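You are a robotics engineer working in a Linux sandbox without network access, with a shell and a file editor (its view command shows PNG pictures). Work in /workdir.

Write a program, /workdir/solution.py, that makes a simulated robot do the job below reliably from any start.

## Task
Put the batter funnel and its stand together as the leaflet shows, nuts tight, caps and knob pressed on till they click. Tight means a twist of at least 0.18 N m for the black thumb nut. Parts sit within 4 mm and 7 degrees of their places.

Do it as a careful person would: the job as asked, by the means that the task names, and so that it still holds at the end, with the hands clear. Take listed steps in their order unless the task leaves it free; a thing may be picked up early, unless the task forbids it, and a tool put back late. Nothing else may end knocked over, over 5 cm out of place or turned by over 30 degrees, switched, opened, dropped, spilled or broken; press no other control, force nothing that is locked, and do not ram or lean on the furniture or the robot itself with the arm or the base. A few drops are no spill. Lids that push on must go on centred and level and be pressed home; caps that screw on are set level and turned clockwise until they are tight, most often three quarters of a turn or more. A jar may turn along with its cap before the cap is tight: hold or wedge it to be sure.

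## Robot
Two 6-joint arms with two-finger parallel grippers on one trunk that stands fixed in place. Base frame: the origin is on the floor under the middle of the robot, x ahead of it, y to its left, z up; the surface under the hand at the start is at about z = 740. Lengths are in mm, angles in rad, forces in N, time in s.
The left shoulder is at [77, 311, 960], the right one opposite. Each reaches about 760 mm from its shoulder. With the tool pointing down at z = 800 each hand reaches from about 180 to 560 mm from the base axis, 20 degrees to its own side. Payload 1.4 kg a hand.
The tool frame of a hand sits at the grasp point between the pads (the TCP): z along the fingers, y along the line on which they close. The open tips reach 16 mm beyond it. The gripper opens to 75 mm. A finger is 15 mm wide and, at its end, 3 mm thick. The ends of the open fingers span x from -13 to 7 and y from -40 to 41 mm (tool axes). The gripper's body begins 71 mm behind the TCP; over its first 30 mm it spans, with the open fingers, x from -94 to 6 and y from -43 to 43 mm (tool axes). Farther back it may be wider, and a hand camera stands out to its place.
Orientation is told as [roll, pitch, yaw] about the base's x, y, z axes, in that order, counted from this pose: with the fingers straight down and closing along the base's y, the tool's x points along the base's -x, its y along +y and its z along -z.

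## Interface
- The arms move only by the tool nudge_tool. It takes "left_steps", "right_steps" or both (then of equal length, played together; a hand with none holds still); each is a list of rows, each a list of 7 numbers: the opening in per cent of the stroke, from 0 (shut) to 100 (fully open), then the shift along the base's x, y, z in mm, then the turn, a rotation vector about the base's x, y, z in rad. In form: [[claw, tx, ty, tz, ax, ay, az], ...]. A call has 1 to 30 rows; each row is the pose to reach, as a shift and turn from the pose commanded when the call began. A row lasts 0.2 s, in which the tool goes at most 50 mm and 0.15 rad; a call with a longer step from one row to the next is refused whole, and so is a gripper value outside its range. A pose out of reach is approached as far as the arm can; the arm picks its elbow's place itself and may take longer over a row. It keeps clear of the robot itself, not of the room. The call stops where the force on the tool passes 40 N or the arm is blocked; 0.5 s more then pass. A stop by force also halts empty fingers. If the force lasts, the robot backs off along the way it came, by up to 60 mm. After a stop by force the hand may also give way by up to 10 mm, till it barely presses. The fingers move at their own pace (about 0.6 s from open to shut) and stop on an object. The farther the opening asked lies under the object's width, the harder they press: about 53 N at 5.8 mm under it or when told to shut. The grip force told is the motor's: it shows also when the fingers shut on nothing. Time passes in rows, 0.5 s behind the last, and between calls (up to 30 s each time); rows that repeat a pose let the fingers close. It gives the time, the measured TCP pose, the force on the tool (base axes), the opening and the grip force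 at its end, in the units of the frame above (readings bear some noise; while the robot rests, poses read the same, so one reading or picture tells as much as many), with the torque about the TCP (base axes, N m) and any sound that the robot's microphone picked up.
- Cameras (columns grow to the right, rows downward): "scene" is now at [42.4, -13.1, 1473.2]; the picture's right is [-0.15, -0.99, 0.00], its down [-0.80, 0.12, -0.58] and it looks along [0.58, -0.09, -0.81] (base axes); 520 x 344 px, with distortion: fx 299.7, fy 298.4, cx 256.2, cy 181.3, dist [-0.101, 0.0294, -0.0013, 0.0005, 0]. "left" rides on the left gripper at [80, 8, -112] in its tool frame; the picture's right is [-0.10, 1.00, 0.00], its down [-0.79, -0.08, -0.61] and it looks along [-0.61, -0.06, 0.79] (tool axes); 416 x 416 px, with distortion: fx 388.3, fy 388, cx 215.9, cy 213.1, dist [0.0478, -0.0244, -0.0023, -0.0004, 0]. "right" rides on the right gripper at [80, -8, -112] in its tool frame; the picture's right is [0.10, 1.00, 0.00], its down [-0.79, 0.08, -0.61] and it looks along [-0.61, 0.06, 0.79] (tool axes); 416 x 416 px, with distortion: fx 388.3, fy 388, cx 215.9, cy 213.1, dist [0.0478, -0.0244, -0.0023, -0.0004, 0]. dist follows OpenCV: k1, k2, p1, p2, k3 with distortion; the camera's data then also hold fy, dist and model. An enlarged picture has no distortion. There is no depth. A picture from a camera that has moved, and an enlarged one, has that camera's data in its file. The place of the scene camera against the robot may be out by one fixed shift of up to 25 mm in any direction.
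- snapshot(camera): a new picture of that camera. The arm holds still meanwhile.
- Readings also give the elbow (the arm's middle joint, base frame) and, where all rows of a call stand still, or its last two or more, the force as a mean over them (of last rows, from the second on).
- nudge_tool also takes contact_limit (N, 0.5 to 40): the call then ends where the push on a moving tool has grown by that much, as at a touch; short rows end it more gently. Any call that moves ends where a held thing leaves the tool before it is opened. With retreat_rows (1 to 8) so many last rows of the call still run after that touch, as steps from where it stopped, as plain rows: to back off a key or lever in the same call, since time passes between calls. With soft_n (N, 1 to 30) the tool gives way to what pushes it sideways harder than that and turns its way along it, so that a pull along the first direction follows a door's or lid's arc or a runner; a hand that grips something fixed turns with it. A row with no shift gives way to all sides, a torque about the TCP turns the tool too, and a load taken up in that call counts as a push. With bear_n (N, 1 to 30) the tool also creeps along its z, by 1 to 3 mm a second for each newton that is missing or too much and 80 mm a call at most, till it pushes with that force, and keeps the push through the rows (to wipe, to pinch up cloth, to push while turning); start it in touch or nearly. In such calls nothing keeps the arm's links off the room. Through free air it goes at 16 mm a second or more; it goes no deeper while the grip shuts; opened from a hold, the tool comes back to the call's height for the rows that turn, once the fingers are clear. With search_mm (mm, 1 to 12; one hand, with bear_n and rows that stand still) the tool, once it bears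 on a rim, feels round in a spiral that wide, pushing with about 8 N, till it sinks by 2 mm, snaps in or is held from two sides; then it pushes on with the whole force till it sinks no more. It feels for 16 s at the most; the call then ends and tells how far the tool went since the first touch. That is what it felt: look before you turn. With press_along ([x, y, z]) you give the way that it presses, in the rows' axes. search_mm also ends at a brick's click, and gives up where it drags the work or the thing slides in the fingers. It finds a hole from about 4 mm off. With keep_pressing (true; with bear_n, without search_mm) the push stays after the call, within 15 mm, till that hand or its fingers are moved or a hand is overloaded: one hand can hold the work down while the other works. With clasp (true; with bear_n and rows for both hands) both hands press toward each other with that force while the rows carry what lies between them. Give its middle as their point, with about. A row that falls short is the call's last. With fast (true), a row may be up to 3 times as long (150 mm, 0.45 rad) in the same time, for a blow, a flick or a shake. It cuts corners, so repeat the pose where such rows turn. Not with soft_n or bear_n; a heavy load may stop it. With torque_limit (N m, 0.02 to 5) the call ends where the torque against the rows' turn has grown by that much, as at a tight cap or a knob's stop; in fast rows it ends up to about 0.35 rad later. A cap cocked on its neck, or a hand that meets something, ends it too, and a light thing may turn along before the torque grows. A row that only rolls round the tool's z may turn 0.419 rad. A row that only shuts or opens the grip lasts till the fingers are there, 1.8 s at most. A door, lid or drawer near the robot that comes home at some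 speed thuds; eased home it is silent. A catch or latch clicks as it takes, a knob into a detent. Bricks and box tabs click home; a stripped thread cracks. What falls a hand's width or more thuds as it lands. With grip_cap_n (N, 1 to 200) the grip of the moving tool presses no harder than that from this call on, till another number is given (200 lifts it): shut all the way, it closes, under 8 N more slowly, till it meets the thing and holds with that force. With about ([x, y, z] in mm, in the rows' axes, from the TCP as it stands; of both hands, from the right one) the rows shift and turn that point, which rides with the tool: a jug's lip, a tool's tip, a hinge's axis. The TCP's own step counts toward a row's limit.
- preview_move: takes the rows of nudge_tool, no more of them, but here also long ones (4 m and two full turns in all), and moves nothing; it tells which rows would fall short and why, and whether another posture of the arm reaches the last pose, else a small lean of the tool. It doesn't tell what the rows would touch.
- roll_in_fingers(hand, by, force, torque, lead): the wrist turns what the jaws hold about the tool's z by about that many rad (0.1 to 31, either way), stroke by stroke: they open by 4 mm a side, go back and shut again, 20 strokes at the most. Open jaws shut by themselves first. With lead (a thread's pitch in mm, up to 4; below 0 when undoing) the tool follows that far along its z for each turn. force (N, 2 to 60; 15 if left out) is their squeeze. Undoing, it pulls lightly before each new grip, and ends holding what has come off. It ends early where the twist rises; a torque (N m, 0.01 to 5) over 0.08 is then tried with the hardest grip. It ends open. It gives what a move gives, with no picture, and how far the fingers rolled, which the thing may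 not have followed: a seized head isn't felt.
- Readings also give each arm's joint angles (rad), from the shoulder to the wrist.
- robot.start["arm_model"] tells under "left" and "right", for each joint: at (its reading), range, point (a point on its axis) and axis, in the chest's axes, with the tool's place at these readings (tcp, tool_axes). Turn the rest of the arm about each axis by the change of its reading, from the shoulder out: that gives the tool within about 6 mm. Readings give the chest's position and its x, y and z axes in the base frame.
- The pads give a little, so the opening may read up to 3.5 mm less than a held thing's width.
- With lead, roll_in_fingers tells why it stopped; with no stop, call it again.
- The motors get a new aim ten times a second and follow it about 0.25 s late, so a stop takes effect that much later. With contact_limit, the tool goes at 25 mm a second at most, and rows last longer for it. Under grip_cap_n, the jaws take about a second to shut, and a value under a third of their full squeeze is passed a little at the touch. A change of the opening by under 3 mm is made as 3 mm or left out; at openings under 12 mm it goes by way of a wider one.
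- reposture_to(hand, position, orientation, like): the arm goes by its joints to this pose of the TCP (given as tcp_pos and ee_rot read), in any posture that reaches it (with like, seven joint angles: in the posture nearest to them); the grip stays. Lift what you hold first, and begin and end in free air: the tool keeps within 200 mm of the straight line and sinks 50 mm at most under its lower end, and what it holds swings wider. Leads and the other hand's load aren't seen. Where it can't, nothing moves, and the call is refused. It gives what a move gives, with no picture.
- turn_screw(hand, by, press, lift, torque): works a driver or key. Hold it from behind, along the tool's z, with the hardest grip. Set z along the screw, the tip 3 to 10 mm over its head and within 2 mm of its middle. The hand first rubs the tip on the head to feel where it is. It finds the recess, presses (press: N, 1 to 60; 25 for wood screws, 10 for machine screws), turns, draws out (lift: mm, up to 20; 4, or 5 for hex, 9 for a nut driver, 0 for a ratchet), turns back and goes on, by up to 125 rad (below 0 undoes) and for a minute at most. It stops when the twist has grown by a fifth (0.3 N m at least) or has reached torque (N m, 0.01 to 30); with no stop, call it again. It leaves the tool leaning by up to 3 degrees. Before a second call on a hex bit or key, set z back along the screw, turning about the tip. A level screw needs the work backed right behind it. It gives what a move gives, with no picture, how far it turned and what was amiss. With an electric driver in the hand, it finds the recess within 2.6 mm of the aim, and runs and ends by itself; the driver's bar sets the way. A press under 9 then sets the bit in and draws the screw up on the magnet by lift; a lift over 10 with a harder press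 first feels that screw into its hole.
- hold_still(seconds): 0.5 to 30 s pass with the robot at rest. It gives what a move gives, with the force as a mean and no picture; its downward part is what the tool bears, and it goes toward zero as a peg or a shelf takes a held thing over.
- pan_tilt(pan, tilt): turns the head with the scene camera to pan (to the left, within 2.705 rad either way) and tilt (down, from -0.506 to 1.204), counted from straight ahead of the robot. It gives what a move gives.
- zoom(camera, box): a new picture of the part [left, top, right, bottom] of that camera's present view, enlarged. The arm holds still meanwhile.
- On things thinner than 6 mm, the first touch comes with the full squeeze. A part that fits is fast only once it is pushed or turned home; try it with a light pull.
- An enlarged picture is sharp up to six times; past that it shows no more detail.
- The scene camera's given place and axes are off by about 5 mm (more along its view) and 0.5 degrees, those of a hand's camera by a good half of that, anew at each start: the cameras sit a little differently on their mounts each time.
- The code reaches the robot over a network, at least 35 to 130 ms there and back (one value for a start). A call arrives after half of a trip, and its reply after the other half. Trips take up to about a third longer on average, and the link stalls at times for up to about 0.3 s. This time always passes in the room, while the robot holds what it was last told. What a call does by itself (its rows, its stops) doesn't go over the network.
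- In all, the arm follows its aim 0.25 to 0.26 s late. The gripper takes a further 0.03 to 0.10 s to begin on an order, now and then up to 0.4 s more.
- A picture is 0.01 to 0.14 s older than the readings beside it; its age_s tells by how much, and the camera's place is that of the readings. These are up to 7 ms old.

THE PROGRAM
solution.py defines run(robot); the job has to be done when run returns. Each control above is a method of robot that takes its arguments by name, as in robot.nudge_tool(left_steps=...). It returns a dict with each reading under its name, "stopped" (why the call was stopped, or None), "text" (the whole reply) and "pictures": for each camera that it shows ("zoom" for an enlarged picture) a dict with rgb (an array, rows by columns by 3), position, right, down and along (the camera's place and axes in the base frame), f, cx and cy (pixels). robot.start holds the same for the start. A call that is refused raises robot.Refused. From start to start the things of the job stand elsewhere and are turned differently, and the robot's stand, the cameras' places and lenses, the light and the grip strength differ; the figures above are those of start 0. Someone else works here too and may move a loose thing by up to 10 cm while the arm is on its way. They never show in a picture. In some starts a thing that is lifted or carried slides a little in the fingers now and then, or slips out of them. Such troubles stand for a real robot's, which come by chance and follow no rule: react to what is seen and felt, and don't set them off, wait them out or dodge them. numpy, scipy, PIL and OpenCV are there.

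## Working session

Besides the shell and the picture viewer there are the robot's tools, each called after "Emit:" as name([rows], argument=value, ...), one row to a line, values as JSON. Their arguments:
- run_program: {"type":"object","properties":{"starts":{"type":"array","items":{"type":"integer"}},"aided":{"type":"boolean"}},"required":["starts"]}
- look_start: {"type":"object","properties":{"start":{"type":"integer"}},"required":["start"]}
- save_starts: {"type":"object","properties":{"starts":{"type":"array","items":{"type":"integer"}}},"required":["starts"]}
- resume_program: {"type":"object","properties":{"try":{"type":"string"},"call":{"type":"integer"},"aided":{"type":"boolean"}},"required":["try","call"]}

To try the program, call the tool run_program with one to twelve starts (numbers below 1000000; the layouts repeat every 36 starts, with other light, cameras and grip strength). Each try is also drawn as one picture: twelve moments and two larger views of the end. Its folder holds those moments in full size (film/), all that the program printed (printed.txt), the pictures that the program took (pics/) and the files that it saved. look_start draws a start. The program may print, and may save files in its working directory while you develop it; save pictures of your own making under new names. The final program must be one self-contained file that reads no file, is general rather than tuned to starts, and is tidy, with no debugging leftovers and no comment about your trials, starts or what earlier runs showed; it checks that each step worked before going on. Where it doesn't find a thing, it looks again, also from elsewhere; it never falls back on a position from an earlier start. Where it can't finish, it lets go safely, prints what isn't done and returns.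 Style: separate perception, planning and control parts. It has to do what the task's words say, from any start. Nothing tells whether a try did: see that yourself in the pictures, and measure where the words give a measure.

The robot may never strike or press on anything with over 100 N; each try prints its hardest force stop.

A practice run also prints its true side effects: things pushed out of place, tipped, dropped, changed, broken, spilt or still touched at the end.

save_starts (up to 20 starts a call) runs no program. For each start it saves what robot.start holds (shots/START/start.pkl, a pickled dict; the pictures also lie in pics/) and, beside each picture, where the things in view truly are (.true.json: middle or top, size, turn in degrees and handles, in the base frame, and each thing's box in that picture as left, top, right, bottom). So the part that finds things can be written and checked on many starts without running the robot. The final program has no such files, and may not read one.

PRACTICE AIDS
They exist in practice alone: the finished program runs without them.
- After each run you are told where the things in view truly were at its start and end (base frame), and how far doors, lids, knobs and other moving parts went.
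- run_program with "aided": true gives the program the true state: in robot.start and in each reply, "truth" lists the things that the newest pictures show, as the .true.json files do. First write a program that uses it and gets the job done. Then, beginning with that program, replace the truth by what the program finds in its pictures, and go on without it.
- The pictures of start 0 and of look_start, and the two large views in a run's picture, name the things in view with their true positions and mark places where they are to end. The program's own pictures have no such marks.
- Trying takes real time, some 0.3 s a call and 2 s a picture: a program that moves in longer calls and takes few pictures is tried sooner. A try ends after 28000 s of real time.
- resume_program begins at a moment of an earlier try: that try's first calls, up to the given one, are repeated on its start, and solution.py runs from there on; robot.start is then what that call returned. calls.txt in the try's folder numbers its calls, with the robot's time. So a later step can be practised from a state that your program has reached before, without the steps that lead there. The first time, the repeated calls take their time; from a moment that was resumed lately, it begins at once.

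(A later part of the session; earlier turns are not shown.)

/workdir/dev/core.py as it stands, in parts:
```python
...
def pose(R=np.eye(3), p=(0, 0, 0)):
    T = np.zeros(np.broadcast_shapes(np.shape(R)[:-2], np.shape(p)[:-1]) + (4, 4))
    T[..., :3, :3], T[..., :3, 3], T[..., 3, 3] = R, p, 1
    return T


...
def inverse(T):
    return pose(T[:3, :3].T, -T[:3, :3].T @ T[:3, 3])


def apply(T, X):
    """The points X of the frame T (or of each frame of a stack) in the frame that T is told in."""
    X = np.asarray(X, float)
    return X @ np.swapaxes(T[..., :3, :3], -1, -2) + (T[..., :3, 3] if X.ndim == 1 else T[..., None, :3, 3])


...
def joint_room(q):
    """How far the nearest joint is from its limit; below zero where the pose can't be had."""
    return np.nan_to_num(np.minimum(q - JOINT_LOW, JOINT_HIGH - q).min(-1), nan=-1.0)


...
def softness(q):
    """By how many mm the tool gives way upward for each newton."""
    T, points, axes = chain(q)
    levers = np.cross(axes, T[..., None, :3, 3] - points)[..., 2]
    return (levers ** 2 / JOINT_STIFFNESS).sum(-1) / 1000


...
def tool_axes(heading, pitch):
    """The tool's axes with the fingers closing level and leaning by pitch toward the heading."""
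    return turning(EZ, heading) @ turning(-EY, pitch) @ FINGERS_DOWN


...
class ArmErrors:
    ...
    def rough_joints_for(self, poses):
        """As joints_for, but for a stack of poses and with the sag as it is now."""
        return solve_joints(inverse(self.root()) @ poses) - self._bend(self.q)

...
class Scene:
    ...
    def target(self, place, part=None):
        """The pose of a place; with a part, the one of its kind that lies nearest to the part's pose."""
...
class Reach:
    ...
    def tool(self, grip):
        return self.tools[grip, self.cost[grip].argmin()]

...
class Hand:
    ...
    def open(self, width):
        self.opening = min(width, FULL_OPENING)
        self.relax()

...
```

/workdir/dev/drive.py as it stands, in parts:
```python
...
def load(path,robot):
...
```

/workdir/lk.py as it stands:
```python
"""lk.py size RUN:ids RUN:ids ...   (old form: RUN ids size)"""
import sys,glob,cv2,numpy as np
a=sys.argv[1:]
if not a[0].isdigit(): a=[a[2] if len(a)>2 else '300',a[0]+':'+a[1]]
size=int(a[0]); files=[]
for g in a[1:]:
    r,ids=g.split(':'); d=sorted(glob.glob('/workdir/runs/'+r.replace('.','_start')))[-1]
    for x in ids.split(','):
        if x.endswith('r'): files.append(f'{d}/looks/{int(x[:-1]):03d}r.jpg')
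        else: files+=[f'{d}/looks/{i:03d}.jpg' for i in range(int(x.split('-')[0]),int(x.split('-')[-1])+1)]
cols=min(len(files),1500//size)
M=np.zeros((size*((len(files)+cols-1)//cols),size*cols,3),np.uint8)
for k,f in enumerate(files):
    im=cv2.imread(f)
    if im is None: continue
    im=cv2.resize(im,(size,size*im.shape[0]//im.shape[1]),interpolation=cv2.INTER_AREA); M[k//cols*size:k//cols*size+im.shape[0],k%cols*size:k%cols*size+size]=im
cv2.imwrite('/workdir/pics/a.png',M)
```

```bash
cd /workdir; cat src/h_planning.py
```

```text
# ======================================================================================
# Planning: free room, routes, grips and regrips
# ======================================================================================

SPARE_OPENING = 14.0
PAD_POINTS = np.array([(1, 0, 3), (1, 0, 6), (1, 0, 9), (1, 0, 12), (4, 0, 12.7), (-2, 0, 12.7)])
PITCH_STEP = np.radians(10)
FULL_CIRCLE = np.arange(-17, 19) * PITCH_STEP
JOINT_LEVERS = np.array([450, 450, 350, 335, 335, 250])
SLANTS = (np.pi / 2, 0.35, -0.35, 1.2, -1.2, 0.75, -0.75)


def clearance(centres, radii, bodies, far=30.0):
    """For each set of balls in a stack, the smallest gap to any of the bodies (at most far)."""
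    flat, radii = centres.reshape(-1, 3), np.tile(radii, len(centres))
    gaps = np.full(len(flat), far)
    low, high = flat.min(0) - radii.max() - far, flat.max(0) + radii.max() + far
    for body in bodies:
        T, shape = body.T, body.shape
        corners = apply(T, shape.corners)
        if (corners.max(0) > low).all() and (corners.min(0) < high).all():
            local = apply(inverse(T), flat)
            outside = np.maximum(np.abs(local - shape.middle) - (shape.high - shape.middle), 0)
            near = np.flatnonzero(np.sqrt((outside * outside).sum(1)) - radii < gaps)
            if len(near):
                gaps[near] = np.minimum(gaps[near], shape.distance(local[near]) - radii[near])
    return gaps.reshape(len(centres), -1).min(1)


def arm_balls(arm, q, balls):
    """Centres and radii of the balls that ride with the tool and of those round the links, for a stack of angles."""
    T, points, axes = arm.rough_chain(q)
    shoulder, elbow, wrist, knuckle = np.moveaxis(points[:, 1:5], 1, 0)
    links = [knuckle + 62 * axes[:, 4], (knuckle + wrist) / 2, *np.linspace(wrist, elbow, 6), (shoulder + elbow) / 2]
    return (np.concatenate([apply(T, balls[:, :3]), np.stack(links, 1)], 1),
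            np.r_[balls[:, 3], np.full(len(links), 44.0)])


def gaps_between(centres, radii, other_centres, other_radii):
    """For each set of balls in a stack, the smallest gap to one other set of balls."""
    gaps = cdist(centres.reshape(-1, 3), other_centres) - other_radii
    return (gaps.min(1).reshape(len(centres), -1) - radii).min(1)


class Room:
    """What one arm, with these balls riding on its tool, has to keep clear of, and the clutter that it should."""

    def __init__(self, arm, balls, bodies, other=None, clutter=()):
        self.arm, self.balls, self.bodies, self.other, self.clutter = arm, balls, bodies, other, clutter

    def gaps_by_sort(self, q):
        """For each set of angles, the least gap to known things and that to the clutter.

        The robot shuns its own trunk going by the readings, not the truth.
        """
        centres, radii = arm_balls(self.arm, np.asarray(q), self.balls)
        as_read = apply(moved(chain(np.asarray(q))[0], self.arm.foot), self.balls[:, :3])
        gaps = np.minimum(clearance(centres, radii, self.bodies), clearance(as_read, self.balls[:, 3], [Solid(TRUNK)]))
        if self.other is not None:
            gaps = np.minimum(gaps, gaps_between(centres, radii, *self.other) - 10)
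        return np.c_[gaps, clearance(centres, radii, self.clutter)]

    def gaps(self, q):
        return self.gaps_by_sort(q).min(1)

    def waypoints(self, ends, end_tools):
        """Joint angles to try on the way: first above both ends, then scattered between them, the nearest first."""
        rng = np.random.default_rng(0)
        inward = unit((self.arm.root()[:3, 3] - end_tools[:, :3, 3]) * [1, 1, 0])
        raised = [self.arm.rough_joints_for(moved(end_tools, up * EZ + back * inward))
                  for up in (35, 80, 0, 140, 200) for back in (0, 60, 140) if up or back]
        mixed = ends[0] + rng.uniform(-0.1, 1.1, (400, 1)) * (ends[1] - ends[0])
        mixed += rng.normal([0, -0.35, 0, 0, 0, 0], [0.3, 0.35, 0.35, 0.5, 0.4, 0.4], mixed.shape)
        nodes = np.vstack(raised + [mixed[cdist(mixed * JOINT_LEVERS, ends * JOINT_LEVERS).sum(1).argsort()]])
        return nodes[joint_room(nodes) > 0.05]

    def route(self, goal, margin=20.0):
        """The corners of a free way in joint space from where the arm is to the goal, or None.

        Ways are grown from both ends until they meet. Near the ends they may be as tight as the ends are.
        """
        ends = np.array([self.arm.q, goal])
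        end_gaps, end_tools = self.gaps_by_sort(ends), self.arm.rough_chain(ends)[0]

        def free(q):
            away = cdist(self.arm.rough_chain(q)[0][:, :3, 3], end_tools[:, :3, 3])
            return (self.gaps_by_sort(q) > np.minimum((end_gaps - 1.5 + 0.2 * away[..., None]).min(1), margin)).all(1)

        def passable(a, b):
            q = np.linspace(a, b, int(travel(a, b) / 12) + 2)
            return free(q[2::5] if len(q) > 10 else q).all() and free(q).all()

        def extended(ways, q):
            nearest = sorted(ways, key=lambda way: np.linalg.norm((way[-1] - q) * JOINT_LEVERS))[:2]
            return next(([*way, q] for way in nearest if passable(way[-1], q)), None)

        def shortened(way):
            k = next((k for k in range(len(way) - 1, 1, -1) if passable(way[0], way[k])), 1)
            return [way[k], *shortened(way[k:])] if len(way) > 1 else []

        if passable(*ends):
            return [goal]
        nodes, outward, homeward = self.waypoints(ends, end_tools), [[ends[0]]], [[goal]]
        for q in nodes[free(nodes)][:120]:
            out, home = extended(outward, q), extended(homeward, q)
            if out and home:
                return shortened(out + home[-2::-1])
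            outward += [out] if out else []
            homeward += [home] if home else []
        return None


def strain(q, least_room):
    """A cost for postures near the joints' limits and with a stretched elbow."""
    room = joint_room(q)
    cost = 2 * np.maximum(0.9 - q[..., 2], 0) + 3 * np.maximum(0.3 - room, 0) + 0.15 * (q[..., 4:] ** 2).sum(-1)
    return np.where(room > least_room, cost, np.inf)


def way_out(T):
    """The tool's poses on leaving a part that it held at T: up first, then back to where the camera sees it."""
    back = -T[..., :3, 2]
    return np.array([moved(T, up * EZ + away * back) for up, away in ((0, 0), (10, 0), (20, 0), (20, 20), (20, 42))])


@dataclass
class Grips:
    """Poses of the tool in a part's frame. Those that differ in pitch alone follow each other in rows.

    The fingers come with the opening, and have the part if they stop between the two widths.
    """

    T: np.ndarray
    pitch: np.ndarray
    cost: np.ndarray
    opening: float
    row: int = 1
    widths: tuple = ()


def depth_cost(pad):
    """Grips cost least where they have the part deep between the middles of the pads."""
    return 0.012 * (pad[..., 2] - 3) ** 2 + 0.1 * np.abs(pad[..., 0] - 1)


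@lru_cache(None)
def grips_for(kind, spare):
    """The grips on a kind of part for fingers that open by so much more than its width."""
    pitches = FULL_CIRCLE if kind.turns == 0 else np.arange(-3, 10) * PITCH_STEP
    poses, cost = [], []
    for (point, heading, _), pad in itertools.product(kind.holds, PAD_POINTS[:4] if kind.large else PAD_POINTS):
        R = tool_axes(heading, pitches)
        poses.append(pose(R, point - R @ pad))
        cost += [depth_cost(pad)] * len(pitches)
    poses, opening = np.concatenate(poses), min(kind.width + spare, FULL_OPENING)
    balls = hand_balls(round(opening))
    cost = np.where(clearance(apply(poses, balls[:, :3]), balls[:, 3], [Solid(kind.shape)]) > 1.5, cost, np.inf)
    return Grips(poses, np.resize(pitches, len(poses)), cost, opening, len(pitches), (kind.width - 5, kind.width + 5))


def slanted_grips(kind, slant):
    """Grips that close across a small part at a slant, or along its axis. They serve to get it out of a tight spot."""
    R = turning(EX, slant) @ tool_axes(0.0, FULL_CIRCLE)
    across = (kind.shape.skin - kind.shape.middle) @ R[0, :, 1]
    middle = kind.shape.middle + R[0, :, 1] * (across.max() + across.min()) / 2
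    poses = np.concatenate([pose(R, middle - R @ pad) for pad in PAD_POINTS[2:]])
    cost = np.repeat(depth_cost(PAD_POINTS[2:]), len(FULL_CIRCLE))
    return Grips(poses, np.resize(FULL_CIRCLE, len(poses)), cost, np.ptp(across) + 7,
                 widths=(6, np.ptp(across) + 3))


def wall_and_spout_grips(kind):
    """The funnel's grips, and those on its spout, which serve only to turn it round when it has fallen over."""
    spout = [((0, 0, 13), heading, 13.8) for heading in np.arange(12) * np.pi / 12]
    grips = grips_for(replace(kind, holds=kind.holds + spout, turns=0), 25.0)
    return replace(grips, pitch=np.where(grips.T[:, 2, 3] > 60, grips.pitch, np.pi), widths=(0, 19))


def levels_of_care(kind):
    """What to plan with, the safest first: the grips, whether stopovers are allowed, and the caution."""
    for spare, with_stopovers, caution in ((14, False, 1), (7, False, 1), (14, True, 1), (7, True, 1), (6, True, 0.6)):
        yield grips_for(kind, spare), with_stopovers, caution
    if kind.shape is FUNNEL:
        yield wall_and_spout_grips(kind), True, 0.6


def turning_grips(kind):
    """Grips on a nut that is home, so high that the fingertips stay clear of what is under it."""
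    pitches = np.arange(2, 7) * PITCH_STEP
    R = tool_axes(0.0, pitches)
    return replace(grips_for(kind, SPARE_OPENING), T=pose(R, 10.5 * EZ - R @ [3.5, 0, 12.2]), pitch=pitches, cost=0 * pitches)


def grips_like(T, opening, leeway=0.0):
    """The grip T, and what it would be if the part were turned between the pads by up to the leeway."""
    turns = np.linspace(-leeway, leeway, 7) if leeway > 0.05 else np.zeros(1)
    poses = T @ pose(p=PAD) @ pose(turning(EY, turns)) @ pose(p=-PAD)
    return Grips(poses, 0 * turns, 5 * np.abs(turns), opening)


class Reach:
    """What each grip costs one arm on a part in a given pose. Collisions are checked in full only on demand.

    Plans are made with full caution, so that the moves, checked with less, still find room.
    A part that has to be pressed needs a firm posture.
    """

    def __init__(self, arm, kind, grips, T, floors, bodies, lift=30.0, extra=0.0, caution=1.0, firm=False):
        self.arm, self.part_pose = arm, T
        self.least_room, self.least_gap = 0.1 * caution, 2.6 * caution - 1.6
        shut = hand_balls(round(kind.width))
        self.room = Room(arm, np.vstack([hand_balls(round(grips.opening)), shut[shut[:, 2] > 0]]), bodies)
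        self.tools = (T @ kind.symmetries) @ grips.T[:, None]
        self.cost = np.full(self.tools.shape[:2], np.inf)
        self.cost[:] = (grips.cost + extra)[:, None]
        self.cost[self.tools[..., 2, 2] > 0.3] = np.inf
        for rise in (0, lift):
            left = np.isfinite(self.cost)
            self.cost[left] += strain(arm.rough_joints_for(moved(self.tools[left], rise * EZ)), self.least_room) / 2
        left = np.isfinite(self.cost)
        if firm:
            give = softness(arm.rough_joints_for(self.tools[left]))
            self.cost[left] += np.where(give < 7.5 / caution, give ** 2 / 6, np.inf)
        if left.any():
            balls = self.room.balls[ConvexHull(self.room.balls[:, :3]).vertices]
            low = clearance(apply(self.tools[left], balls[:, :3]), balls[:, 3], floors, far=3.0) < self.least_gap
            self.cost[left] += np.where(low, np.inf, 0)
        self.checked = np.zeros(len(self.cost), bool)

    @property
    def least(self):
        return self.cost.min(1)

    def check(self, grip):
        self.checked[grip] = True
        turns = np.flatnonzero(np.isfinite(self.cost[grip]))
        if len(turns) == 0:
            return
        q = self.arm.rough_joints_for(way_out(self.tools[grip, turns]))
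        gaps = np.where(joint_room(q) > self.least_room / 2, self.room.gaps(np.nan_to_num(q).reshape(-1, 6)).reshape(len(q), -1), -9)
        tight = 0.25 * np.maximum(4 - gaps[0], 0) + 0.15 * np.maximum(10 - gaps[2:].min(0), 0)
        self.cost[grip, turns] += np.where(gaps.min(0) > self.least_gap, tight, np.inf)

    def is_free(self, grip, turn):
        self.check(grip)
        return np.isfinite(self.cost[grip, turn])

    def tool(self, grip):
        return self.tools[grip, self.cost[grip].argmin()]

    def arc(self, grip):
        """The longest run of the grip's free tool poses round the part, clockwise, that the joints can follow."""
        self.check(grip)
        free = np.isfinite(self.cost[grip])
        q = self.arm.rough_joints_for(self.tools[grip])
        joined = free & np.roll(free, 1) & (np.abs(q - np.roll(q, 1, 0)).max(1) < 0.6)
        runs = [[k, *(j - 1 for j in itertools.takewhile(joined.__getitem__, range(k, k - 16, -1)))]
                for k in np.flatnonzero(free)]
        return self.tools[grip, max(runs, key=len, default=[])]

    def best(self):
        """The tool's pose for the cheapest grip that is free, or None."""
        while np.isfinite(self.least.min()):
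            grip = self.least.argmin()
            if self.checked[grip]:
                return self.tool(grip)
            self.check(grip)
        return None


@dataclass
class Stop:
    """A pose on a part's way to its place, with each hand's reach there."""

    reaches: list
    T: np.ndarray
    leeway: float = 0.0

    def taking(self):
        return np.concatenate([reach.least for reach in self.reaches])

    def leaving(self, row):
        """For each grip: the cost of letting the part go here, and the grip whose tool pose serves for it."""
        costs, steps = self.taking(), int(self.leeway / PITCH_STEP)
        index, shifts = np.arange(len(costs)), np.arange(-steps, steps + 1)[:, None]
        near = index - index % row + (index + shifts) % row
        options = costs[near] + 5 * PITCH_STEP * np.abs(shifts)
        return options.min(0), near[options.argmin(0), index]


def cheapest_way(start, stopovers, goal, row):
    """The cost and the first move (hand's number, tool's pose, next stop) of the best way through up to two stopovers."""
    stops = [start, *stopovers, goal]
    takes, leaves = [s.taking() for s in stops], [s.leaving(row) for s in stops]
    count = len(takes[0]) // len(start.reaches)
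    moves = np.array([(take + [cost for cost, _ in leaves]).min(1) for take in takes]) + 6.0
    for _ in range(400):
        total = moves[0, :, None] + moves + moves[:, -1]
        np.fill_diagonal(total, moves[0] + moves[:, -1])
        total[[0, -1]] = total[:, [0, -1]] = np.inf
        total[-1, -1] = moves[0, -1]
        if not np.isfinite(total.min()):
            break
        path = list(dict.fromkeys([0, *np.unravel_index(total.argmin(), total.shape), len(stops) - 1]))
        grips = [(takes[a] + leaves[b][0]).argmin() for a, b in zip(path, path[1:])]
        used = [use for a, b, g in zip(path, path[1:], grips) for use in ((a, g), (b, leaves[b][1][g]))]
        unchecked = [(i, g) for i, g in dict.fromkeys(used) if not stops[i].reaches[g // count].checked[g % count]]
        if not unchecked:
            hand = grips[0] // count
            return total.min(), hand, start.reaches[hand].tool(grips[0] % count), stops[path[1]]
        for i, g in unchecked:
            stops[i].reaches[g // count].check(g % count)
            takes[i], leaves[i] = stops[i].taking(), stops[i].leaving(row)
            moves[i] = (takes[i] + [cost for cost, _ in leaves]).min(1) + 6.0
            moves[:, i] = (takes + leaves[i][0]).min(1) + 6.0
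    return np.inf, None, None, None


def roomy_spots(scene, part):
    """Points on the board where a part may be set down: two on either side of the plate."""
    spots = np.array([(x, y, BOARD_Z) for x in (-100, -50, 0, 50, 100) for y in np.arange(-380, 381, 40.0)])
    girth = min(np.median(part.shape.high - part.shape.low), 60)
    room = clearance(spots[:, None] + 8 * EZ, np.zeros(1), scene.things(part), far=150.0) - girth / 2
    room = np.minimum(room, (BOARD_HALF - np.abs(spots[:, :2])).min(1) - part.kind.size / 2 + 15)
    worth = np.minimum(room, 50) - 0.06 * np.linalg.norm(apply(inverse(scene.rig.base.T), spots)[:, :2] - [400, 0], axis=1)
    for side in (1, -1):
        left = (spots[:, 1] * side > 0) & (room > 8)
        for _ in range(2):
            if left.any():
                spot = spots[np.where(left, worth, -np.inf).argmax()]
                left &= np.linalg.norm(spots - spot, axis=1) > 110
                yield spot


def laid_out(scene, part, rests):
    """The free poses on the roomy spots of a part that lies in these ways, given as (axes, leeway)."""
    kind, skin = part.kind, part.shape.skin[::len(part.shape.skin) // 150 + 1]
    poses = [(kind.centred(R, spot + kind.half_height(R) * EZ), leeway) for spot in roomy_spots(scene, part)
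             for R, leeway in rests]
    return [(T, leeway) for T, leeway in poses
            if clearance(apply(T, skin)[None], np.zeros(len(skin)), scene.things(part)) > 7]


def resting_places(scene, part):
    """Poses, each with its leeway, in which a part will stay when it is set down."""
    return laid_out(scene, part, [(R, rest.leeway) for rest in part.kind.rests if rest.leeway
                                  for R in part.kind.orientations(rest.tilt, 0.8)])


def makeshift_places(scene, part):
    """The like for a held part that fits none of those: poses that are handy for the arm, from which it may tip."""
    return laid_out(scene, part, [(R, 0.3) for R in tool_axes(np.arange(8) * np.pi / 4, 0.3) @ part.value[:3, :3]])


def roomiest(tool, opening, bodies):
    """Of the poses within two millimetres of the tool's, the one at which the open fingertips have most room."""
    shifts = np.array([(x, y, 0) for x in (0, -1.5, 1.5) for y in (0, -1, 1, -2, 2)])
    tools, balls = tool @ pose(p=shifts), hand_balls(round(opening))
    tips = balls[balls[:, 2] > -5]
    centres = apply(moved(tools, 3 * EZ), tips[:, :3]).reshape(-1, 1, 3)
    gaps = clearance(centres, np.zeros(1), bodies).reshape(len(tools), -1) - tips[:, 3]
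    return tools[(np.exp(-gaps).max(1) + 0.04 * np.linalg.norm(shifts, axis=1)).argmin()]


def camera_poses(arm, mount, focus, distances, pitches):
    """Tool poses that aim the hand's camera at a point, a little beyond the fingertips, and their joint angles."""
    heading, pitch, distance = (a.ravel() for a in np.meshgrid(np.arange(20) * np.pi / 10, pitches, distances))
    R = tool_axes(heading, pitch)
    tools = pose(R, focus - R @ unit([-0.48, 0, 0.88]) * distance[:, None] - R @ mount[:3, 3])
    q = arm.rough_joints_for(tools)
    return tools[joint_room(q) > 0.12], q[joint_room(q) > 0.12]


def open_views(hand, room, points, bodies):
    """Joint angles, each with its worth, at which a hand's camera looks down on these points past the bodies."""
    focus = points.mean(0)
    distances = np.array([215, 285, 365]) + np.ptp(points, axis=0).max() / 2
    tools, q = camera_poses(hand.tool, hand.camera.value, focus, distances, (-0.6, -0.3, 0.0, 0.3))
    eyes = apply(tools, hand.camera.value[:3, 3])
    return [(min(unit(eye - focus)[2], 0.85) * unhidden(points, eye, bodies).mean() ** 2 - np.linalg.norm(eye - focus) / 2000, angles)
            for eye, angles, gap in zip(eyes, q, room.gaps(q) if len(q) else []) if gap > 22]


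def side_views(hand, room, first_eye, focus, bodies, blockers):
    """Joint angles, the best first, at which a hand's camera adds most to another eye's view of bodies at a point."""
    tools, q = camera_poses(hand.tool, hand.camera.value, focus, (235, 290, 360, 450), (-0.1, 0.2, 0.5, 0.8))
    if len(q) == 0:
        return []
    eyes = apply(tools, hand.camera.value[:3, 3])
    rays, distance = unit(focus - eyes), np.linalg.norm(focus - eyes, axis=1)
    worth = (1 - (rays @ unit(focus - first_eye)) ** 2) / np.sqrt(distance) * np.exp(-0.1 * np.abs(q - hand.tool.q).max(1))
    worth *= room.gaps(q) > 22
    blockers, ranked = [b for b in blockers if b is not hand and b not in hand.limbs], []
    for k in [k for k in np.argsort(-worth)[:45] if worth[k] > 0]:
        shares = []
        for body in bodies:
            rows = body.shape.edges(apply(inverse(body.T), eyes[k]), 3.0)
            X = apply(body.T, rows[:, :3] + 0.25 * rows[:, 6:9])
            X = X[np.linalg.norm(X - focus, axis=1) < 22 + bodies[0].shape.high[1]]
            shares.append(unhidden(X[::len(X) // 150 + 1], eyes[k], blockers).mean() if len(X) else 1)
        ranked.append((worth[k] * min(shares), k))
    return [q[k] for value, k in sorted(ranked, reverse=True) if value > 0]
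```

```bash
cd /workdir; sed -n '/^\[465 /,/^\[535 /p' runs/051_start57/log.txt | cut -c1-190 | grep -v CHECKPOINT; grep -E "plan cap|press|verify cap" runs/048_start21/log.txt | cut -c1-130 | head -12
```

```text
[465 419s] ident 222 l cap no [-169.7  382.7  749.1] [cap 91 e0.54 c0.11 g0.75 m806.1] [cap 90 e0.65 c0.14 g0.42 m758.3]
[465 419s] plan cap right 20.25 78.0 32.0 1 True [-142.7  274.3  758.9] 2.0
[468 432s] ident 223 r cap OK [-143.2  276.7  759.3] [cap 1 e0.89 c0.45 g0.02 m2271] [cap 91 e0.72 c0.44 g0.00 m1687]
[469 435s] steer right [ 0.1  0.6 -1.5 -5.1  6.7 -1.6] 0
[470 435s] look 224 r 0.56 s1.4 cap:0.56/96/0.6
[474 439s] steer right [  0.4  -0.3   0.6 -11.2   8.9  -0.8] 4
[476 440s] steer right [-0.3 -0.1 -1.2 -4.6 -3.7  0.6] 1
[477 441s] grip 16.9 56.2
[479 442s] look 225 r 0.77 s1.0 cap:0.77/261/0.5
[483 457s] look 226 l 0.00 s0.0 PLATE:0.00/0/0.0
[484 457s] look 227 r 0.86 s1.3 cap:0.80/148/0.1 carrier ring:0.88/444/1.9
[485 457s] jolt 0.43 1.0
[485 457s] look 228 l 0.98 s1.5 cap:1.00/47/6.2 carrier ring:0.98/597/1.7
[489 461s] steer right [-0.6 -0.1  2.6 15.3 -6.3  0.9] 2
[490 461s] look 229 r 0.90 s2.9 cap:0.84/141/0.5 carrier ring:0.92/489/1.7
[491 461s] jolt 0.56 0.92
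[491 461s] look 230 l 0.92 s1.8 cap:0.92/66/3.3 carrier ring:0.92/609/0.6
[496 465s] steer right [-1.7 -0.4 -5.  -4.2 10.7  5.1] 4
[497 467s] entered [-0.2 -0.1  3.   0. ]
[499 468s] look 231 r 0.87 s3.4 cap:0.73/66/0.8 carrier ring:0.89/501/2.9
[500 468s] look 232 l 0.94 s2.1 cap:0.76/74/1.7 carrier ring:0.97/555/1.3
[500 468s] down [0.2 1.  1.6 0. ] [-2.4, -0.1, 2.9]
[501 472s] press 17 False [-5.3, -0.6, 0.3]
[502 472s] STOPPED stopped in row 11 (right hand): the arm was blocked; the commanded pose is now the measured one
[502 475s] press 26 False [-10.6, -0.6, 0.3]
[503 475s] STOPPED stopped in row 8 (right hand): the arm was blocked (hand on something outside); the commanded pose is now the measured one
[503 477s] press 32 False [-8.0, -0.1, 0.8]
[507 480s] jolt 0.46 0.67
[507 480s] look 233 r 0.33 s3.8 cap:0.67/202/19.0 carrier ring:0.19/528/1.0
[508 480s] look 234 l 0.78 s4.2 cap:0.71/104/7.6 carrier ring:0.80/598/3.4
[508 480s] verify cap on the far leg [-4.9  4.5  4.4  0. ]
[508 480s] TROUBLE cap on the far leg it doesn't sit right
[513 497s] look 235 r 0.98 s0.4 PLATE:0.98/63/0.5
[515 501s] look 236 l 0.88 s1.1 PLATE:0.88/111/1.6
[516 501s] look 237 r 0.86 s2.9 cap:0.50/139/2.6 carrier ring:0.94/580/3.6
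[517 501s] jolt 0.46 0.57
[517 501s] look 238 l 0.84 s1.6 cap:0.57/101/1.1 carrier ring:0.87/751/0.9
[517 501s] verify cap on the far leg [-1.5  1.9 -0.7  0.1]
[517 501s] TROUBLE cap on the far leg no hand has room to press on it
[521 515s] look 239 r 0.99 s0.8 PLATE:0.99/71/0.8
[523 519s] look 240 l 0.92 s1.0 PLATE:0.92/113/1.4
[524 519s] jolt 0.49 0.65
[524 519s] look 241 r 0.90 s2.1 cap:0.65/124/8.6 carrier ring:0.96/538/1.0
[525 519s] look 242 l 0.86 s1.0 cap:0.56/135/1.1 carrier ring:0.92/735/0.3
[525 519s] verify cap on the far leg [-6.9  4.6  2.5  0.1]
[526 519s] look 243 head 0.93 s0.4 PLATE:0.92/482/0.1 BOARD:0.94/111/0.0
[527 519s] look 244 head 0.92 s0.1 cap:0.92/51/0.0
[528 519s] look 245 head 1.00 s0.2 cap:1.00/51/0.0
[529 519s] look 246 head 0.76 s1.8 cap:0.76/17/2.0
[530 519s] look 247 head 0.00 s0.0 funnel:0.00/0/0.0
[531 519s] look 248 head 0.95 s0.1 valve rod:0.95/164/0.1
[532 519s] look 249 head 0.97 s0.4 bridge:0.97/81/0.2
[532 519s] plan cap right 30.13 52.0 32.0 1 False [ 68.4   4.9 918.6] 8.0
[535 533s] ident 250 r cap no [ 70.4   3.7 920.1] [cap 12 e0.77 c0.00 g0.00 m1657] [cap 90 e0.53 c0.00 g0.00 m206.7]
[532 487s] plan cap right 20.15 80.0 14.0 1.0 True [-141.7  276.8  758.9] 0.0
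[579 542s] plan cap right 19.76 78.0 14.0 1.0 True [-143.4  274.6  758.9] 2.0
[622 578s] plan cap right 19.85 78.0 14.0 1.0 True [-143.8  274.8  758.9] 2.0
[665 614s] plan cap right 19.82 78.0 14.0 1.0 True [-143.8  275.   758.9] 2.0
[704 642s] plan cap right 21.87 81.0 14.0 1.0 True [-102.5  194.9  758.8] 1.0
[714 652s] plan cap right 27.75 70.0 14.0 1.0 False [-145.7  204.4  760.5] 0.0
[740 694s] plan cap right 19.03 8.0 14.0 1.0 True [ -95.8 -181.8  760.9] 88.0
[772 737s] press 17 False [-3.5, -0.3, -0.8]
[773 742s] press 26 False [-3.4, 0.7, 0.0]
[774 744s] press 32 False [-6.8, 0.0, 0.8]
[779 748s] verify cap on the far leg [-0.4 -0.7  1.6  0. ]
[785 764s] verify cap on the far leg [-0.8 -0.3  2.   0. ]
```

```bash
cd /workdir; grep -E "plan cap|press|verify cap|TROUBLE|=====|STOPPED|TEXT" runs/048_start21/log.txt | cut -c1-150 | sed -n '8,50p'; python3 lk.py 300 051.57:181,223,227,228,231,232,233,234,241,242; grep -n "cap" src/b_shapes.py; grep -n "def softness" -A8 src/c_kinematics.py
```

```text
[488 453s] ===== carrier ring
[525 487s] ===== cap on the far leg
[532 487s] plan cap right 20.15 80.0 14.0 1.0 True [-141.7  276.8  758.9] 0.0
[534 497s] TEXT right hand out of reach, approached as far as the arm can: row 20 (row 20: the arm would meet the robot's body; short by 7.0 mm and 0.
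[535 502s] TROUBLE cap on the far leg it isn't where it was seen
[579 542s] plan cap right 19.76 78.0 14.0 1.0 True [-143.4  274.6  758.9] 2.0
[582 555s] TROUBLE cap on the far leg it isn't where it was seen
[622 578s] plan cap right 19.85 78.0 14.0 1.0 True [-143.8  274.8  758.9] 2.0
[625 591s] TROUBLE cap on the far leg it isn't where it was seen
[665 614s] plan cap right 19.82 78.0 14.0 1.0 True [-143.8  275.   758.9] 2.0
[668 628s] TROUBLE cap on the far leg it isn't where it was seen
[704 642s] plan cap right 21.87 81.0 14.0 1.0 True [-102.5  194.9  758.8] 1.0
[714 652s] plan cap right 27.75 70.0 14.0 1.0 False [-145.7  204.4  760.5] 0.0
[740 694s] plan cap right 19.03 8.0 14.0 1.0 True [ -95.8 -181.8  760.9] 88.0
[772 737s] press 17 False [-3.5, -0.3, -0.8]
[773 742s] press 26 False [-3.4, 0.7, 0.0]
[774 742s] STOPPED stopped in row 9 (right hand): the arm was blocked (hand on something outside); the commanded pose is now the measured one
[774 744s] press 32 False [-6.8, 0.0, 0.8]
[779 748s] verify cap on the far leg [-0.4 -0.7  1.6  0. ]
[785 764s] verify cap on the far leg [-0.8 -0.3  2.   0. ]
[797 774s] STOPPED stopped in row 9 (right hand): the arm was blocked (hand on something outside); the commanded pose is now the measured one
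[797 774s] TEXT heard: snap
[797 777s] press 28 True [-7.4, -4.5, 1.8]
[799 780s] ===== cap on the left leg
[805 780s] plan cap left 11.66 19.0 14.0 1.0 True [-103.6  194.4  760.7] 3.0
[844 824s] TEXT heard: snap
[844 829s] press 17 True [-3.5, 2.5, -2.5]
[847 833s] ===== cap on the right leg
[891 872s] plan cap right 12.98 38.0 14.0 1.0 True [-143.2  276.1  758.9] 2.0
[922 916s] TEXT heard: snap
[922 921s] press 17 True [-3.1, 0.2, -1.7]
[925 924s] ===== funnel
[945 943s] STOPPED stopped in row 8 (right hand): the held thing left the tool; the commanded pose is now the measured one
[945 947s] TROUBLE funnel stopped in row 8 (right hand): the held thing left the tool; the commanded pose is now the measured one
[1002 1044s] TROUBLE funnel no hand can bring it to its place
[1012 1048s] TROUBLE funnel no hand can bring it to its place
[1022 1052s] TROUBLE funnel no hand can bring it to its place
[1032 1055s] TROUBLE funnel no hand can bring it to its place
[1042 1058s] TROUBLE funnel no hand can bring it to its place
[1053 1070s] TROUBLE funnel no hand can bring it to its place
[1064 1081s] TROUBLE funnel no hand can bring it to its place
204:    Kind("cap", CAP, "black", across(18, 4, 8), CAP_RESTS, squeeze=50.0),
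254:    *[Place("cap on the " + name, "cap", "carrier ring", (x, y, RING_THICKNESS), 16 - RING_THICKNESS, "click",
69:def softness(q):
70-    """By how many mm the tool gives way upward for each newton."""
71-    T, points, axes = chain(q)
72-    levers = np.cross(axes, T[..., None, :3, 3] - points)[..., 2]
73-    return (levers ** 2 / JOINT_STIFFNESS).sum(-1) / 1000
74-
75-
76-def weight_torques(q):
77-    """What the arm's own weight asks of each joint (N m)."""
```

View /workdir/pics/a.png

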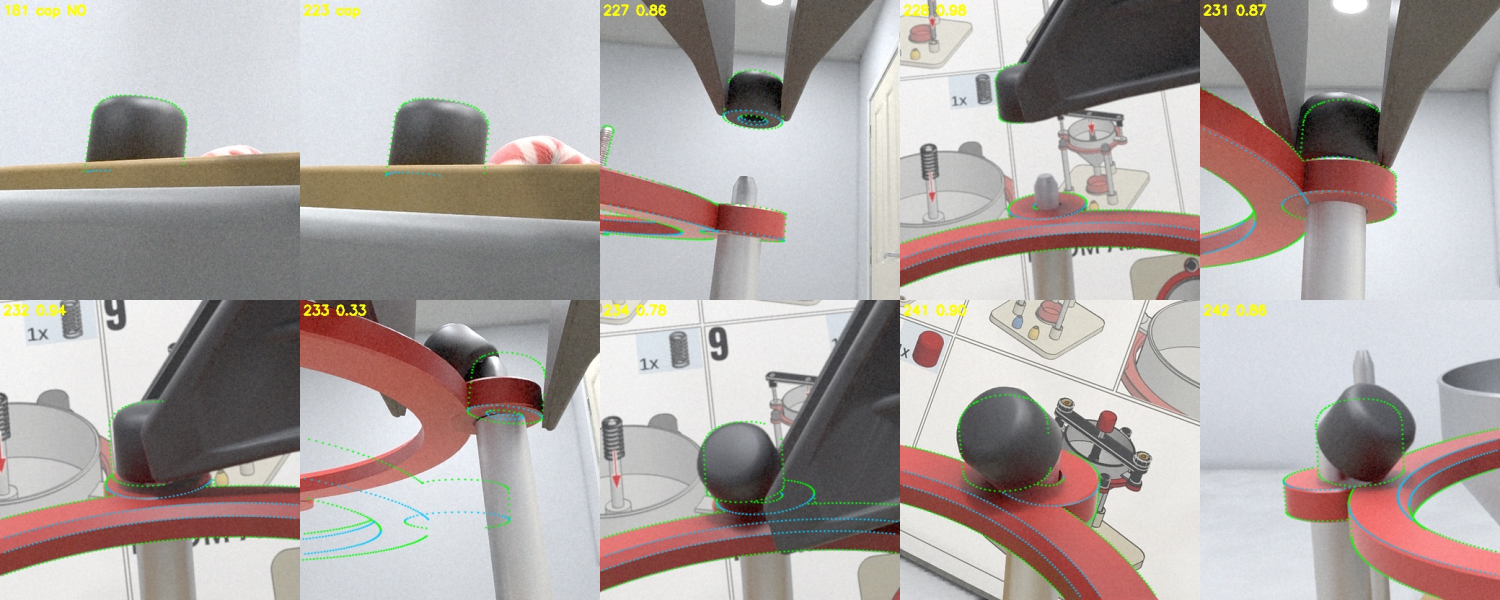

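```bash
cd /workdir/dev; cat t46.py | head -40; cat > t70.py <<'E'
from t46 import *
import glob,json
for n in range(36):
    f=glob.glob(f'/workdir/shots/{n}/pics/*scene*.true.json')
    if f:
        t=json.load(open(f[0])); t=t if isinstance(t,list) else t.get('things',t)
        r=[x for x in t if 'ring' in x['name'] and 'carrier' in x['name']]
        print(n,[np.round(x.get('middle'))[:2].tolist() for x in r],end='; ')
print()
job=off('051_start57/ck/0374_7.pkl'); STATE['job']=job
place=PLACES[7]; T=job.scene.target(place); print(T[:3,3], apply(inverse(job.rig.base.T),T[:3,3]))
for hand in job.rig.hands:
  for pitch in np.arange(-0.2,1.6,0.17):
    heading=np.arange(36)*np.pi/18
    R=tool_axes(heading,pitch); tools=pose(R,T[:3,3]+8*EZ-R@[1,0,6])
    q=hand.tool.rough_joints_for(tools); ok=joint_room(q)>0.1
    if ok.any():
        s=np.where(ok,softness(np.nan_to_num(q)),np.inf); k=s.argmin()
        print(hand.side,round(pitch,2),ok.sum(),s[k].round(1),np.degrees(heading[k]).round(),q[k].round(2),np.sort(s)[:6].round(1))
E
python3 t70.py
```

```text
from t15 import *
import json
np.set_printoptions(precision=2,suppress=True,linewidth=200)
def getpic(run,n,cam):
    f=glob.glob(f'/workdir/runs/{run}/pics/{n:03d}_*.json')[0]; d=json.load(open(f)); d['rgb']=cv2.imread(f[:-4]+'png')[...,::-1].copy(); return Picture(d,cam)
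if __name__=='__main__':
  for run in ('048_start27','048_start28'):
    job=off(run+'/ck/*_p.pkl'); sc=job.scene; part=sc.loose(KINDS['funnel'])[0]; STATE['job']=job
    for h in job.rig.hands: h.tool.q=PARKED[h.side]
    T=part.T; part.state='missing'
    S=Search(sc,job.rig,getpic(run,16,job.rig.head),part); spins=np.arange(-1.57,1.57,0.04)
    t=time.time(); w=S.spin_worths(T,spins); print(time.time()-t,w.round().astype(int))
    T2=T@pose(turning(EZ,spins[w.argmax()])); g=S.rate(Guess(T2,(1,1,.5),(.01,.01,.05)),None); print(g.notes,np.degrees(np.arctan2(*g.fitted[1::-1,0])))AttributeError: 'NoneType' object has no attribute 'rint'

The above exception was the direct cause of the following exception:

Traceback (most recent call last):
  File "/workdir/dev/t70.py", line 8, in <module>
    print(n,[np.round(x.get('middle'))[:2].tolist() for x in r],end='; ')
             ~~~~~~~~^^^^^^^^^^^^^^^^^
TypeError: loop of ufunc does not support argument 0 of type NoneType which has no callable rint method
```

```bash
cd /workdir/dev; sed -i '3,9d' t70.py; python3 t70.py; cd ..; grep -h -E "press [0-9]" runs/051_start*/log.txt runs/048_start*/log.txt | awk '{print $4,$5}' | sort | uniq -c; cat src/c_kinematics.py | sed -n 1,68p
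```

```text
[ 77.    -0.78 909.32] [609.   -28.82 907.92]
left 0.82 6 8.6 300.0 [-0.47  1.09  0.57  0.7  -0.42 -0.39] [8.6 9.  9.  9.3 9.3 9.4]
left 0.99 9 8.8 10.0 [-0.7   1.02  0.76  0.52  0.69  0.6 ] [ 8.8  9.   9.5  9.6 10.  10.1]
left 1.16 11 8.6 20.0 [-0.75  1.06  0.78  0.44  0.95  0.69] [ 8.6  8.7  9.3  9.5 10.1 10.3]
left 1.33 13 8.0 30.0 [-0.79  1.24  0.53  0.52  1.22  0.78] [8.  8.  8.6 8.7 9.5 9.7]
left 1.5 13 7.5 30.0 [-0.82  1.13  0.97 -0.26  1.32  0.35] [7.5 7.5 8.3 8.5 9.4 9.6]
right 0.65 3 7.4 40.0 [0.44 1.06 0.54 0.86 0.14 0.18] [7.4 7.5 7.6 inf inf inf]
right 0.82 9 7.4 70.0 [0.35 1.07 0.57 0.86 0.58 0.66] [7.4 7.8 7.9 8.3 8.4 8.6]
right 0.99 11 7.5 80.0 [0.29 1.07 0.64 0.79 0.83 0.8 ] [7.5 8.  8.1 8.6 8.8 9.2]
right 1.16 12 7.7 330.0 [ 0.69  1.    0.87  0.54 -1.04 -0.84] [7.7 7.9 8.3 8.6 9.1 9.4]
right 1.33 13 7.4 90.0 [0.21 1.1  0.79 0.5  1.24 0.81] [7.4 7.6 7.9 8.3 8.7 9.3]
right 1.5 13 6.8 90.0 [ 0.19  1.04  1.15 -0.32  1.35  0.31] [6.8 7.1 7.5 8.1 8.6 9.2]
     37 17 False
     30 17 True
     10 26 False
     27 26 True
      7 28 True
     10 32 False
# ======================================================================================
# Model of an arm: yaw, shoulder, elbow, wrist pitch, wrist lean, roll
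# ======================================================================================

SHOULDER_OUT, UPPER_ARM, FOREARM, WRIST_DROP = 20.0, 264.0, (245.0, 60.0), 74.0
WRIST_TO_TCP = np.array([-44.0, 0.0, -166.3])
FINGERS_DOWN = np.diag([-1.0, 1.0, -1.0])
JOINT_LOW = np.array([-2.0, -1.535, 0.42, -1.535, -1.535, -2.059])
JOINT_HIGH = np.array([2.0, 2.059, 3.054, 1.535, 1.535, 2.059])
JOINT_STIFFNESS = np.array([80.0, 80.0, 80.0, 10.0, 10.0, 10.0])


def chain(q):
    """The tool's pose, and a point and the axis of each joint, for one set of joint angles or a stack of them.

    They are told about the point where the yaw axis is at the shoulder's height.
    """
    yaw = turning(EZ, q[..., 0])
    upper = yaw @ turning(EY, q[..., 1])
    lower = upper @ turning(EY, q[..., 2])
    pitched = lower @ turning(EY, q[..., 3] - np.pi)
    hand = pitched @ turning(EX, q[..., 4]) @ turning(EZ, q[..., 5])
    shoulder = SHOULDER_OUT * yaw[..., 0]
    elbow = shoulder + UPPER_ARM * upper[..., 2]
    wrist = elbow + FOREARM[0] * lower[..., 2] - FOREARM[1] * lower[..., 0]
    knuckle = wrist - WRIST_DROP * pitched[..., 2]
    points = np.stack([0 * shoulder, shoulder, elbow, wrist, knuckle, knuckle], -2)
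    axes = np.stack([yaw[..., 2], yaw[..., 1], yaw[..., 1], yaw[..., 1], pitched[..., 0], hand[..., 2]], -2)
    return pose(hand @ FINGERS_DOWN, knuckle + hand @ WRIST_TO_TCP), points, axes


def solve_joints(T, clip=False):
    """The joint angles for one tool pose or a stack of them; unless clipped, not a number where out of reach."""
    hand = T[..., :3, :3] @ FINGERS_DOWN
    knuckle = T[..., :3, 3] - hand @ WRIST_TO_TCP
    yaw = np.arctan2(knuckle[..., 1], knuckle[..., 0])
    c, s = np.cos(yaw)[..., None], np.sin(yaw)[..., None]
    out, across = c * hand[..., 0, :] + s * hand[..., 1, :], c * hand[..., 1, :] - s * hand[..., 0, :]
    pitch = np.arctan2(out[..., 2], hand[..., 2, 2])
    r = np.hypot(knuckle[..., 0], knuckle[..., 1]) + WRIST_DROP * np.sin(pitch) - SHOULDER_OUT
    z = knuckle[..., 2] + WRIST_DROP * np.cos(pitch)
    forearm = np.hypot(*FOREARM)
    cosine = (r * r + z * z - UPPER_ARM ** 2 - forearm ** 2) / (2 * UPPER_ARM * forearm)
    bend = np.arccos(np.where(np.abs(cosine) <= 1, cosine, np.sign(cosine) if clip else np.nan))
    shoulder = np.arctan2(r, z) - np.arctan2(forearm * np.sin(bend), UPPER_ARM + forearm * np.cos(bend))
    elbow = bend + np.arctan2(FOREARM[1], FOREARM[0])
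    return np.stack([yaw, shoulder, elbow, pitch + np.pi - shoulder - elbow,
                     -np.arcsin(np.clip(across[..., 2], -1, 1)), np.arctan2(across[..., 0], across[..., 1])], -1)


def travel(a, b):
    """The length of the tool's way between two sets of joint angles at its fastest, 1 rad counting as 335 mm."""
    T = chain(np.linspace(a, b, 7))[0]
    turns = np.arccos(np.clip(((T[1:, :3, :3] * T[:-1, :3, :3]).sum((1, 2)) - 1) / 2, -1, 1))
    return 6 * max(np.linalg.norm(np.diff(T[:, :3, 3], axis=0), axis=1).max(), 335 * turns.max())


def joint_room(q):
    """How far the nearest joint is from its limit; below zero where the pose can't be had."""
    return np.nan_to_num(np.minimum(q - JOINT_LOW, JOINT_HIGH - q).min(-1), nan=-1.0)


def jacobian(q, at):
    """The shift of a point (told in the tool's frame) and the tool's turn for a turn of each joint."""
    T, points, axes = chain(q)
    return np.c_[np.cross(axes, apply(T, at) - points), axes].T
```

```bash
cd /workdir; for f in runs/051_start*/log.txt runs/048_start2[3]/log.txt; do echo -n "$(echo $f | cut -d/ -f2): "; grep -E "=====|plan (cap|knob)|press [0-9]|pop" $f | awk '/=====/{on=($4=="cap"||$4=="knob"); if(on) printf " | %s", substr($NF=="leg"?$(NF-1):$NF,1,4)} on&&/plan/{printf " %s%d", substr($5,1,1),$7} on&&/press/{printf " %s%s",$4,($5=="True"?"+":"-")} /pop/{printf " POP"}'; echo; done
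```

```text
051_start30: 
051_start31:  | far l30 17+ | left l10 17+ | righ l20 17+ | knob l20 17- 26+
051_start32:  | far l20 17+ | left l10 17- 26+ | righ r1 17- 26+
051_start33:  | far r20 17+ | left r10 17+ | righ r40 17+
051_start34:  | far r30 17- 26+ | left r20 17+ | righ r10 17- 26+
051_start35:  | far r20 17- 26+ | left l10 17+ | righ l20 17- 26+ | knob r20 17+
051_start54:  | far l20 17+ | left l0 17+ | righ l50 l10 17- 26+ | knob r20 17- 26+
051_start55:  | far r20 17+ | left r10 17- 26+ | righ l39 l30 17- 26- 32- 28+ | knob r19 17- 26+
051_start57:  | far r80 r78 r78 17- 26- 32- r52 r81 r69 r8 r8 17- 26- 32-
051_start63:  | far r30 17- 26+ | left l20 17+ | righ l40 l39 l40 l41 r30 r0 17+ | knob r19 17+
051_start64:  | far r30 17+ | left l21 17- 26+ | righ l20 17- 26+ | knob r20 17- 26+
051_start65:  | far l20 17+ | left l10 17- 26+ | righ l30 l19 17- 26- 32- 28+ | knob l20 17- 26+
048_start23:  | far l20 17+ | left l20 l20 l25 17- 26+ | righ l29 l1 17+ | knob l20 17- 26+
```

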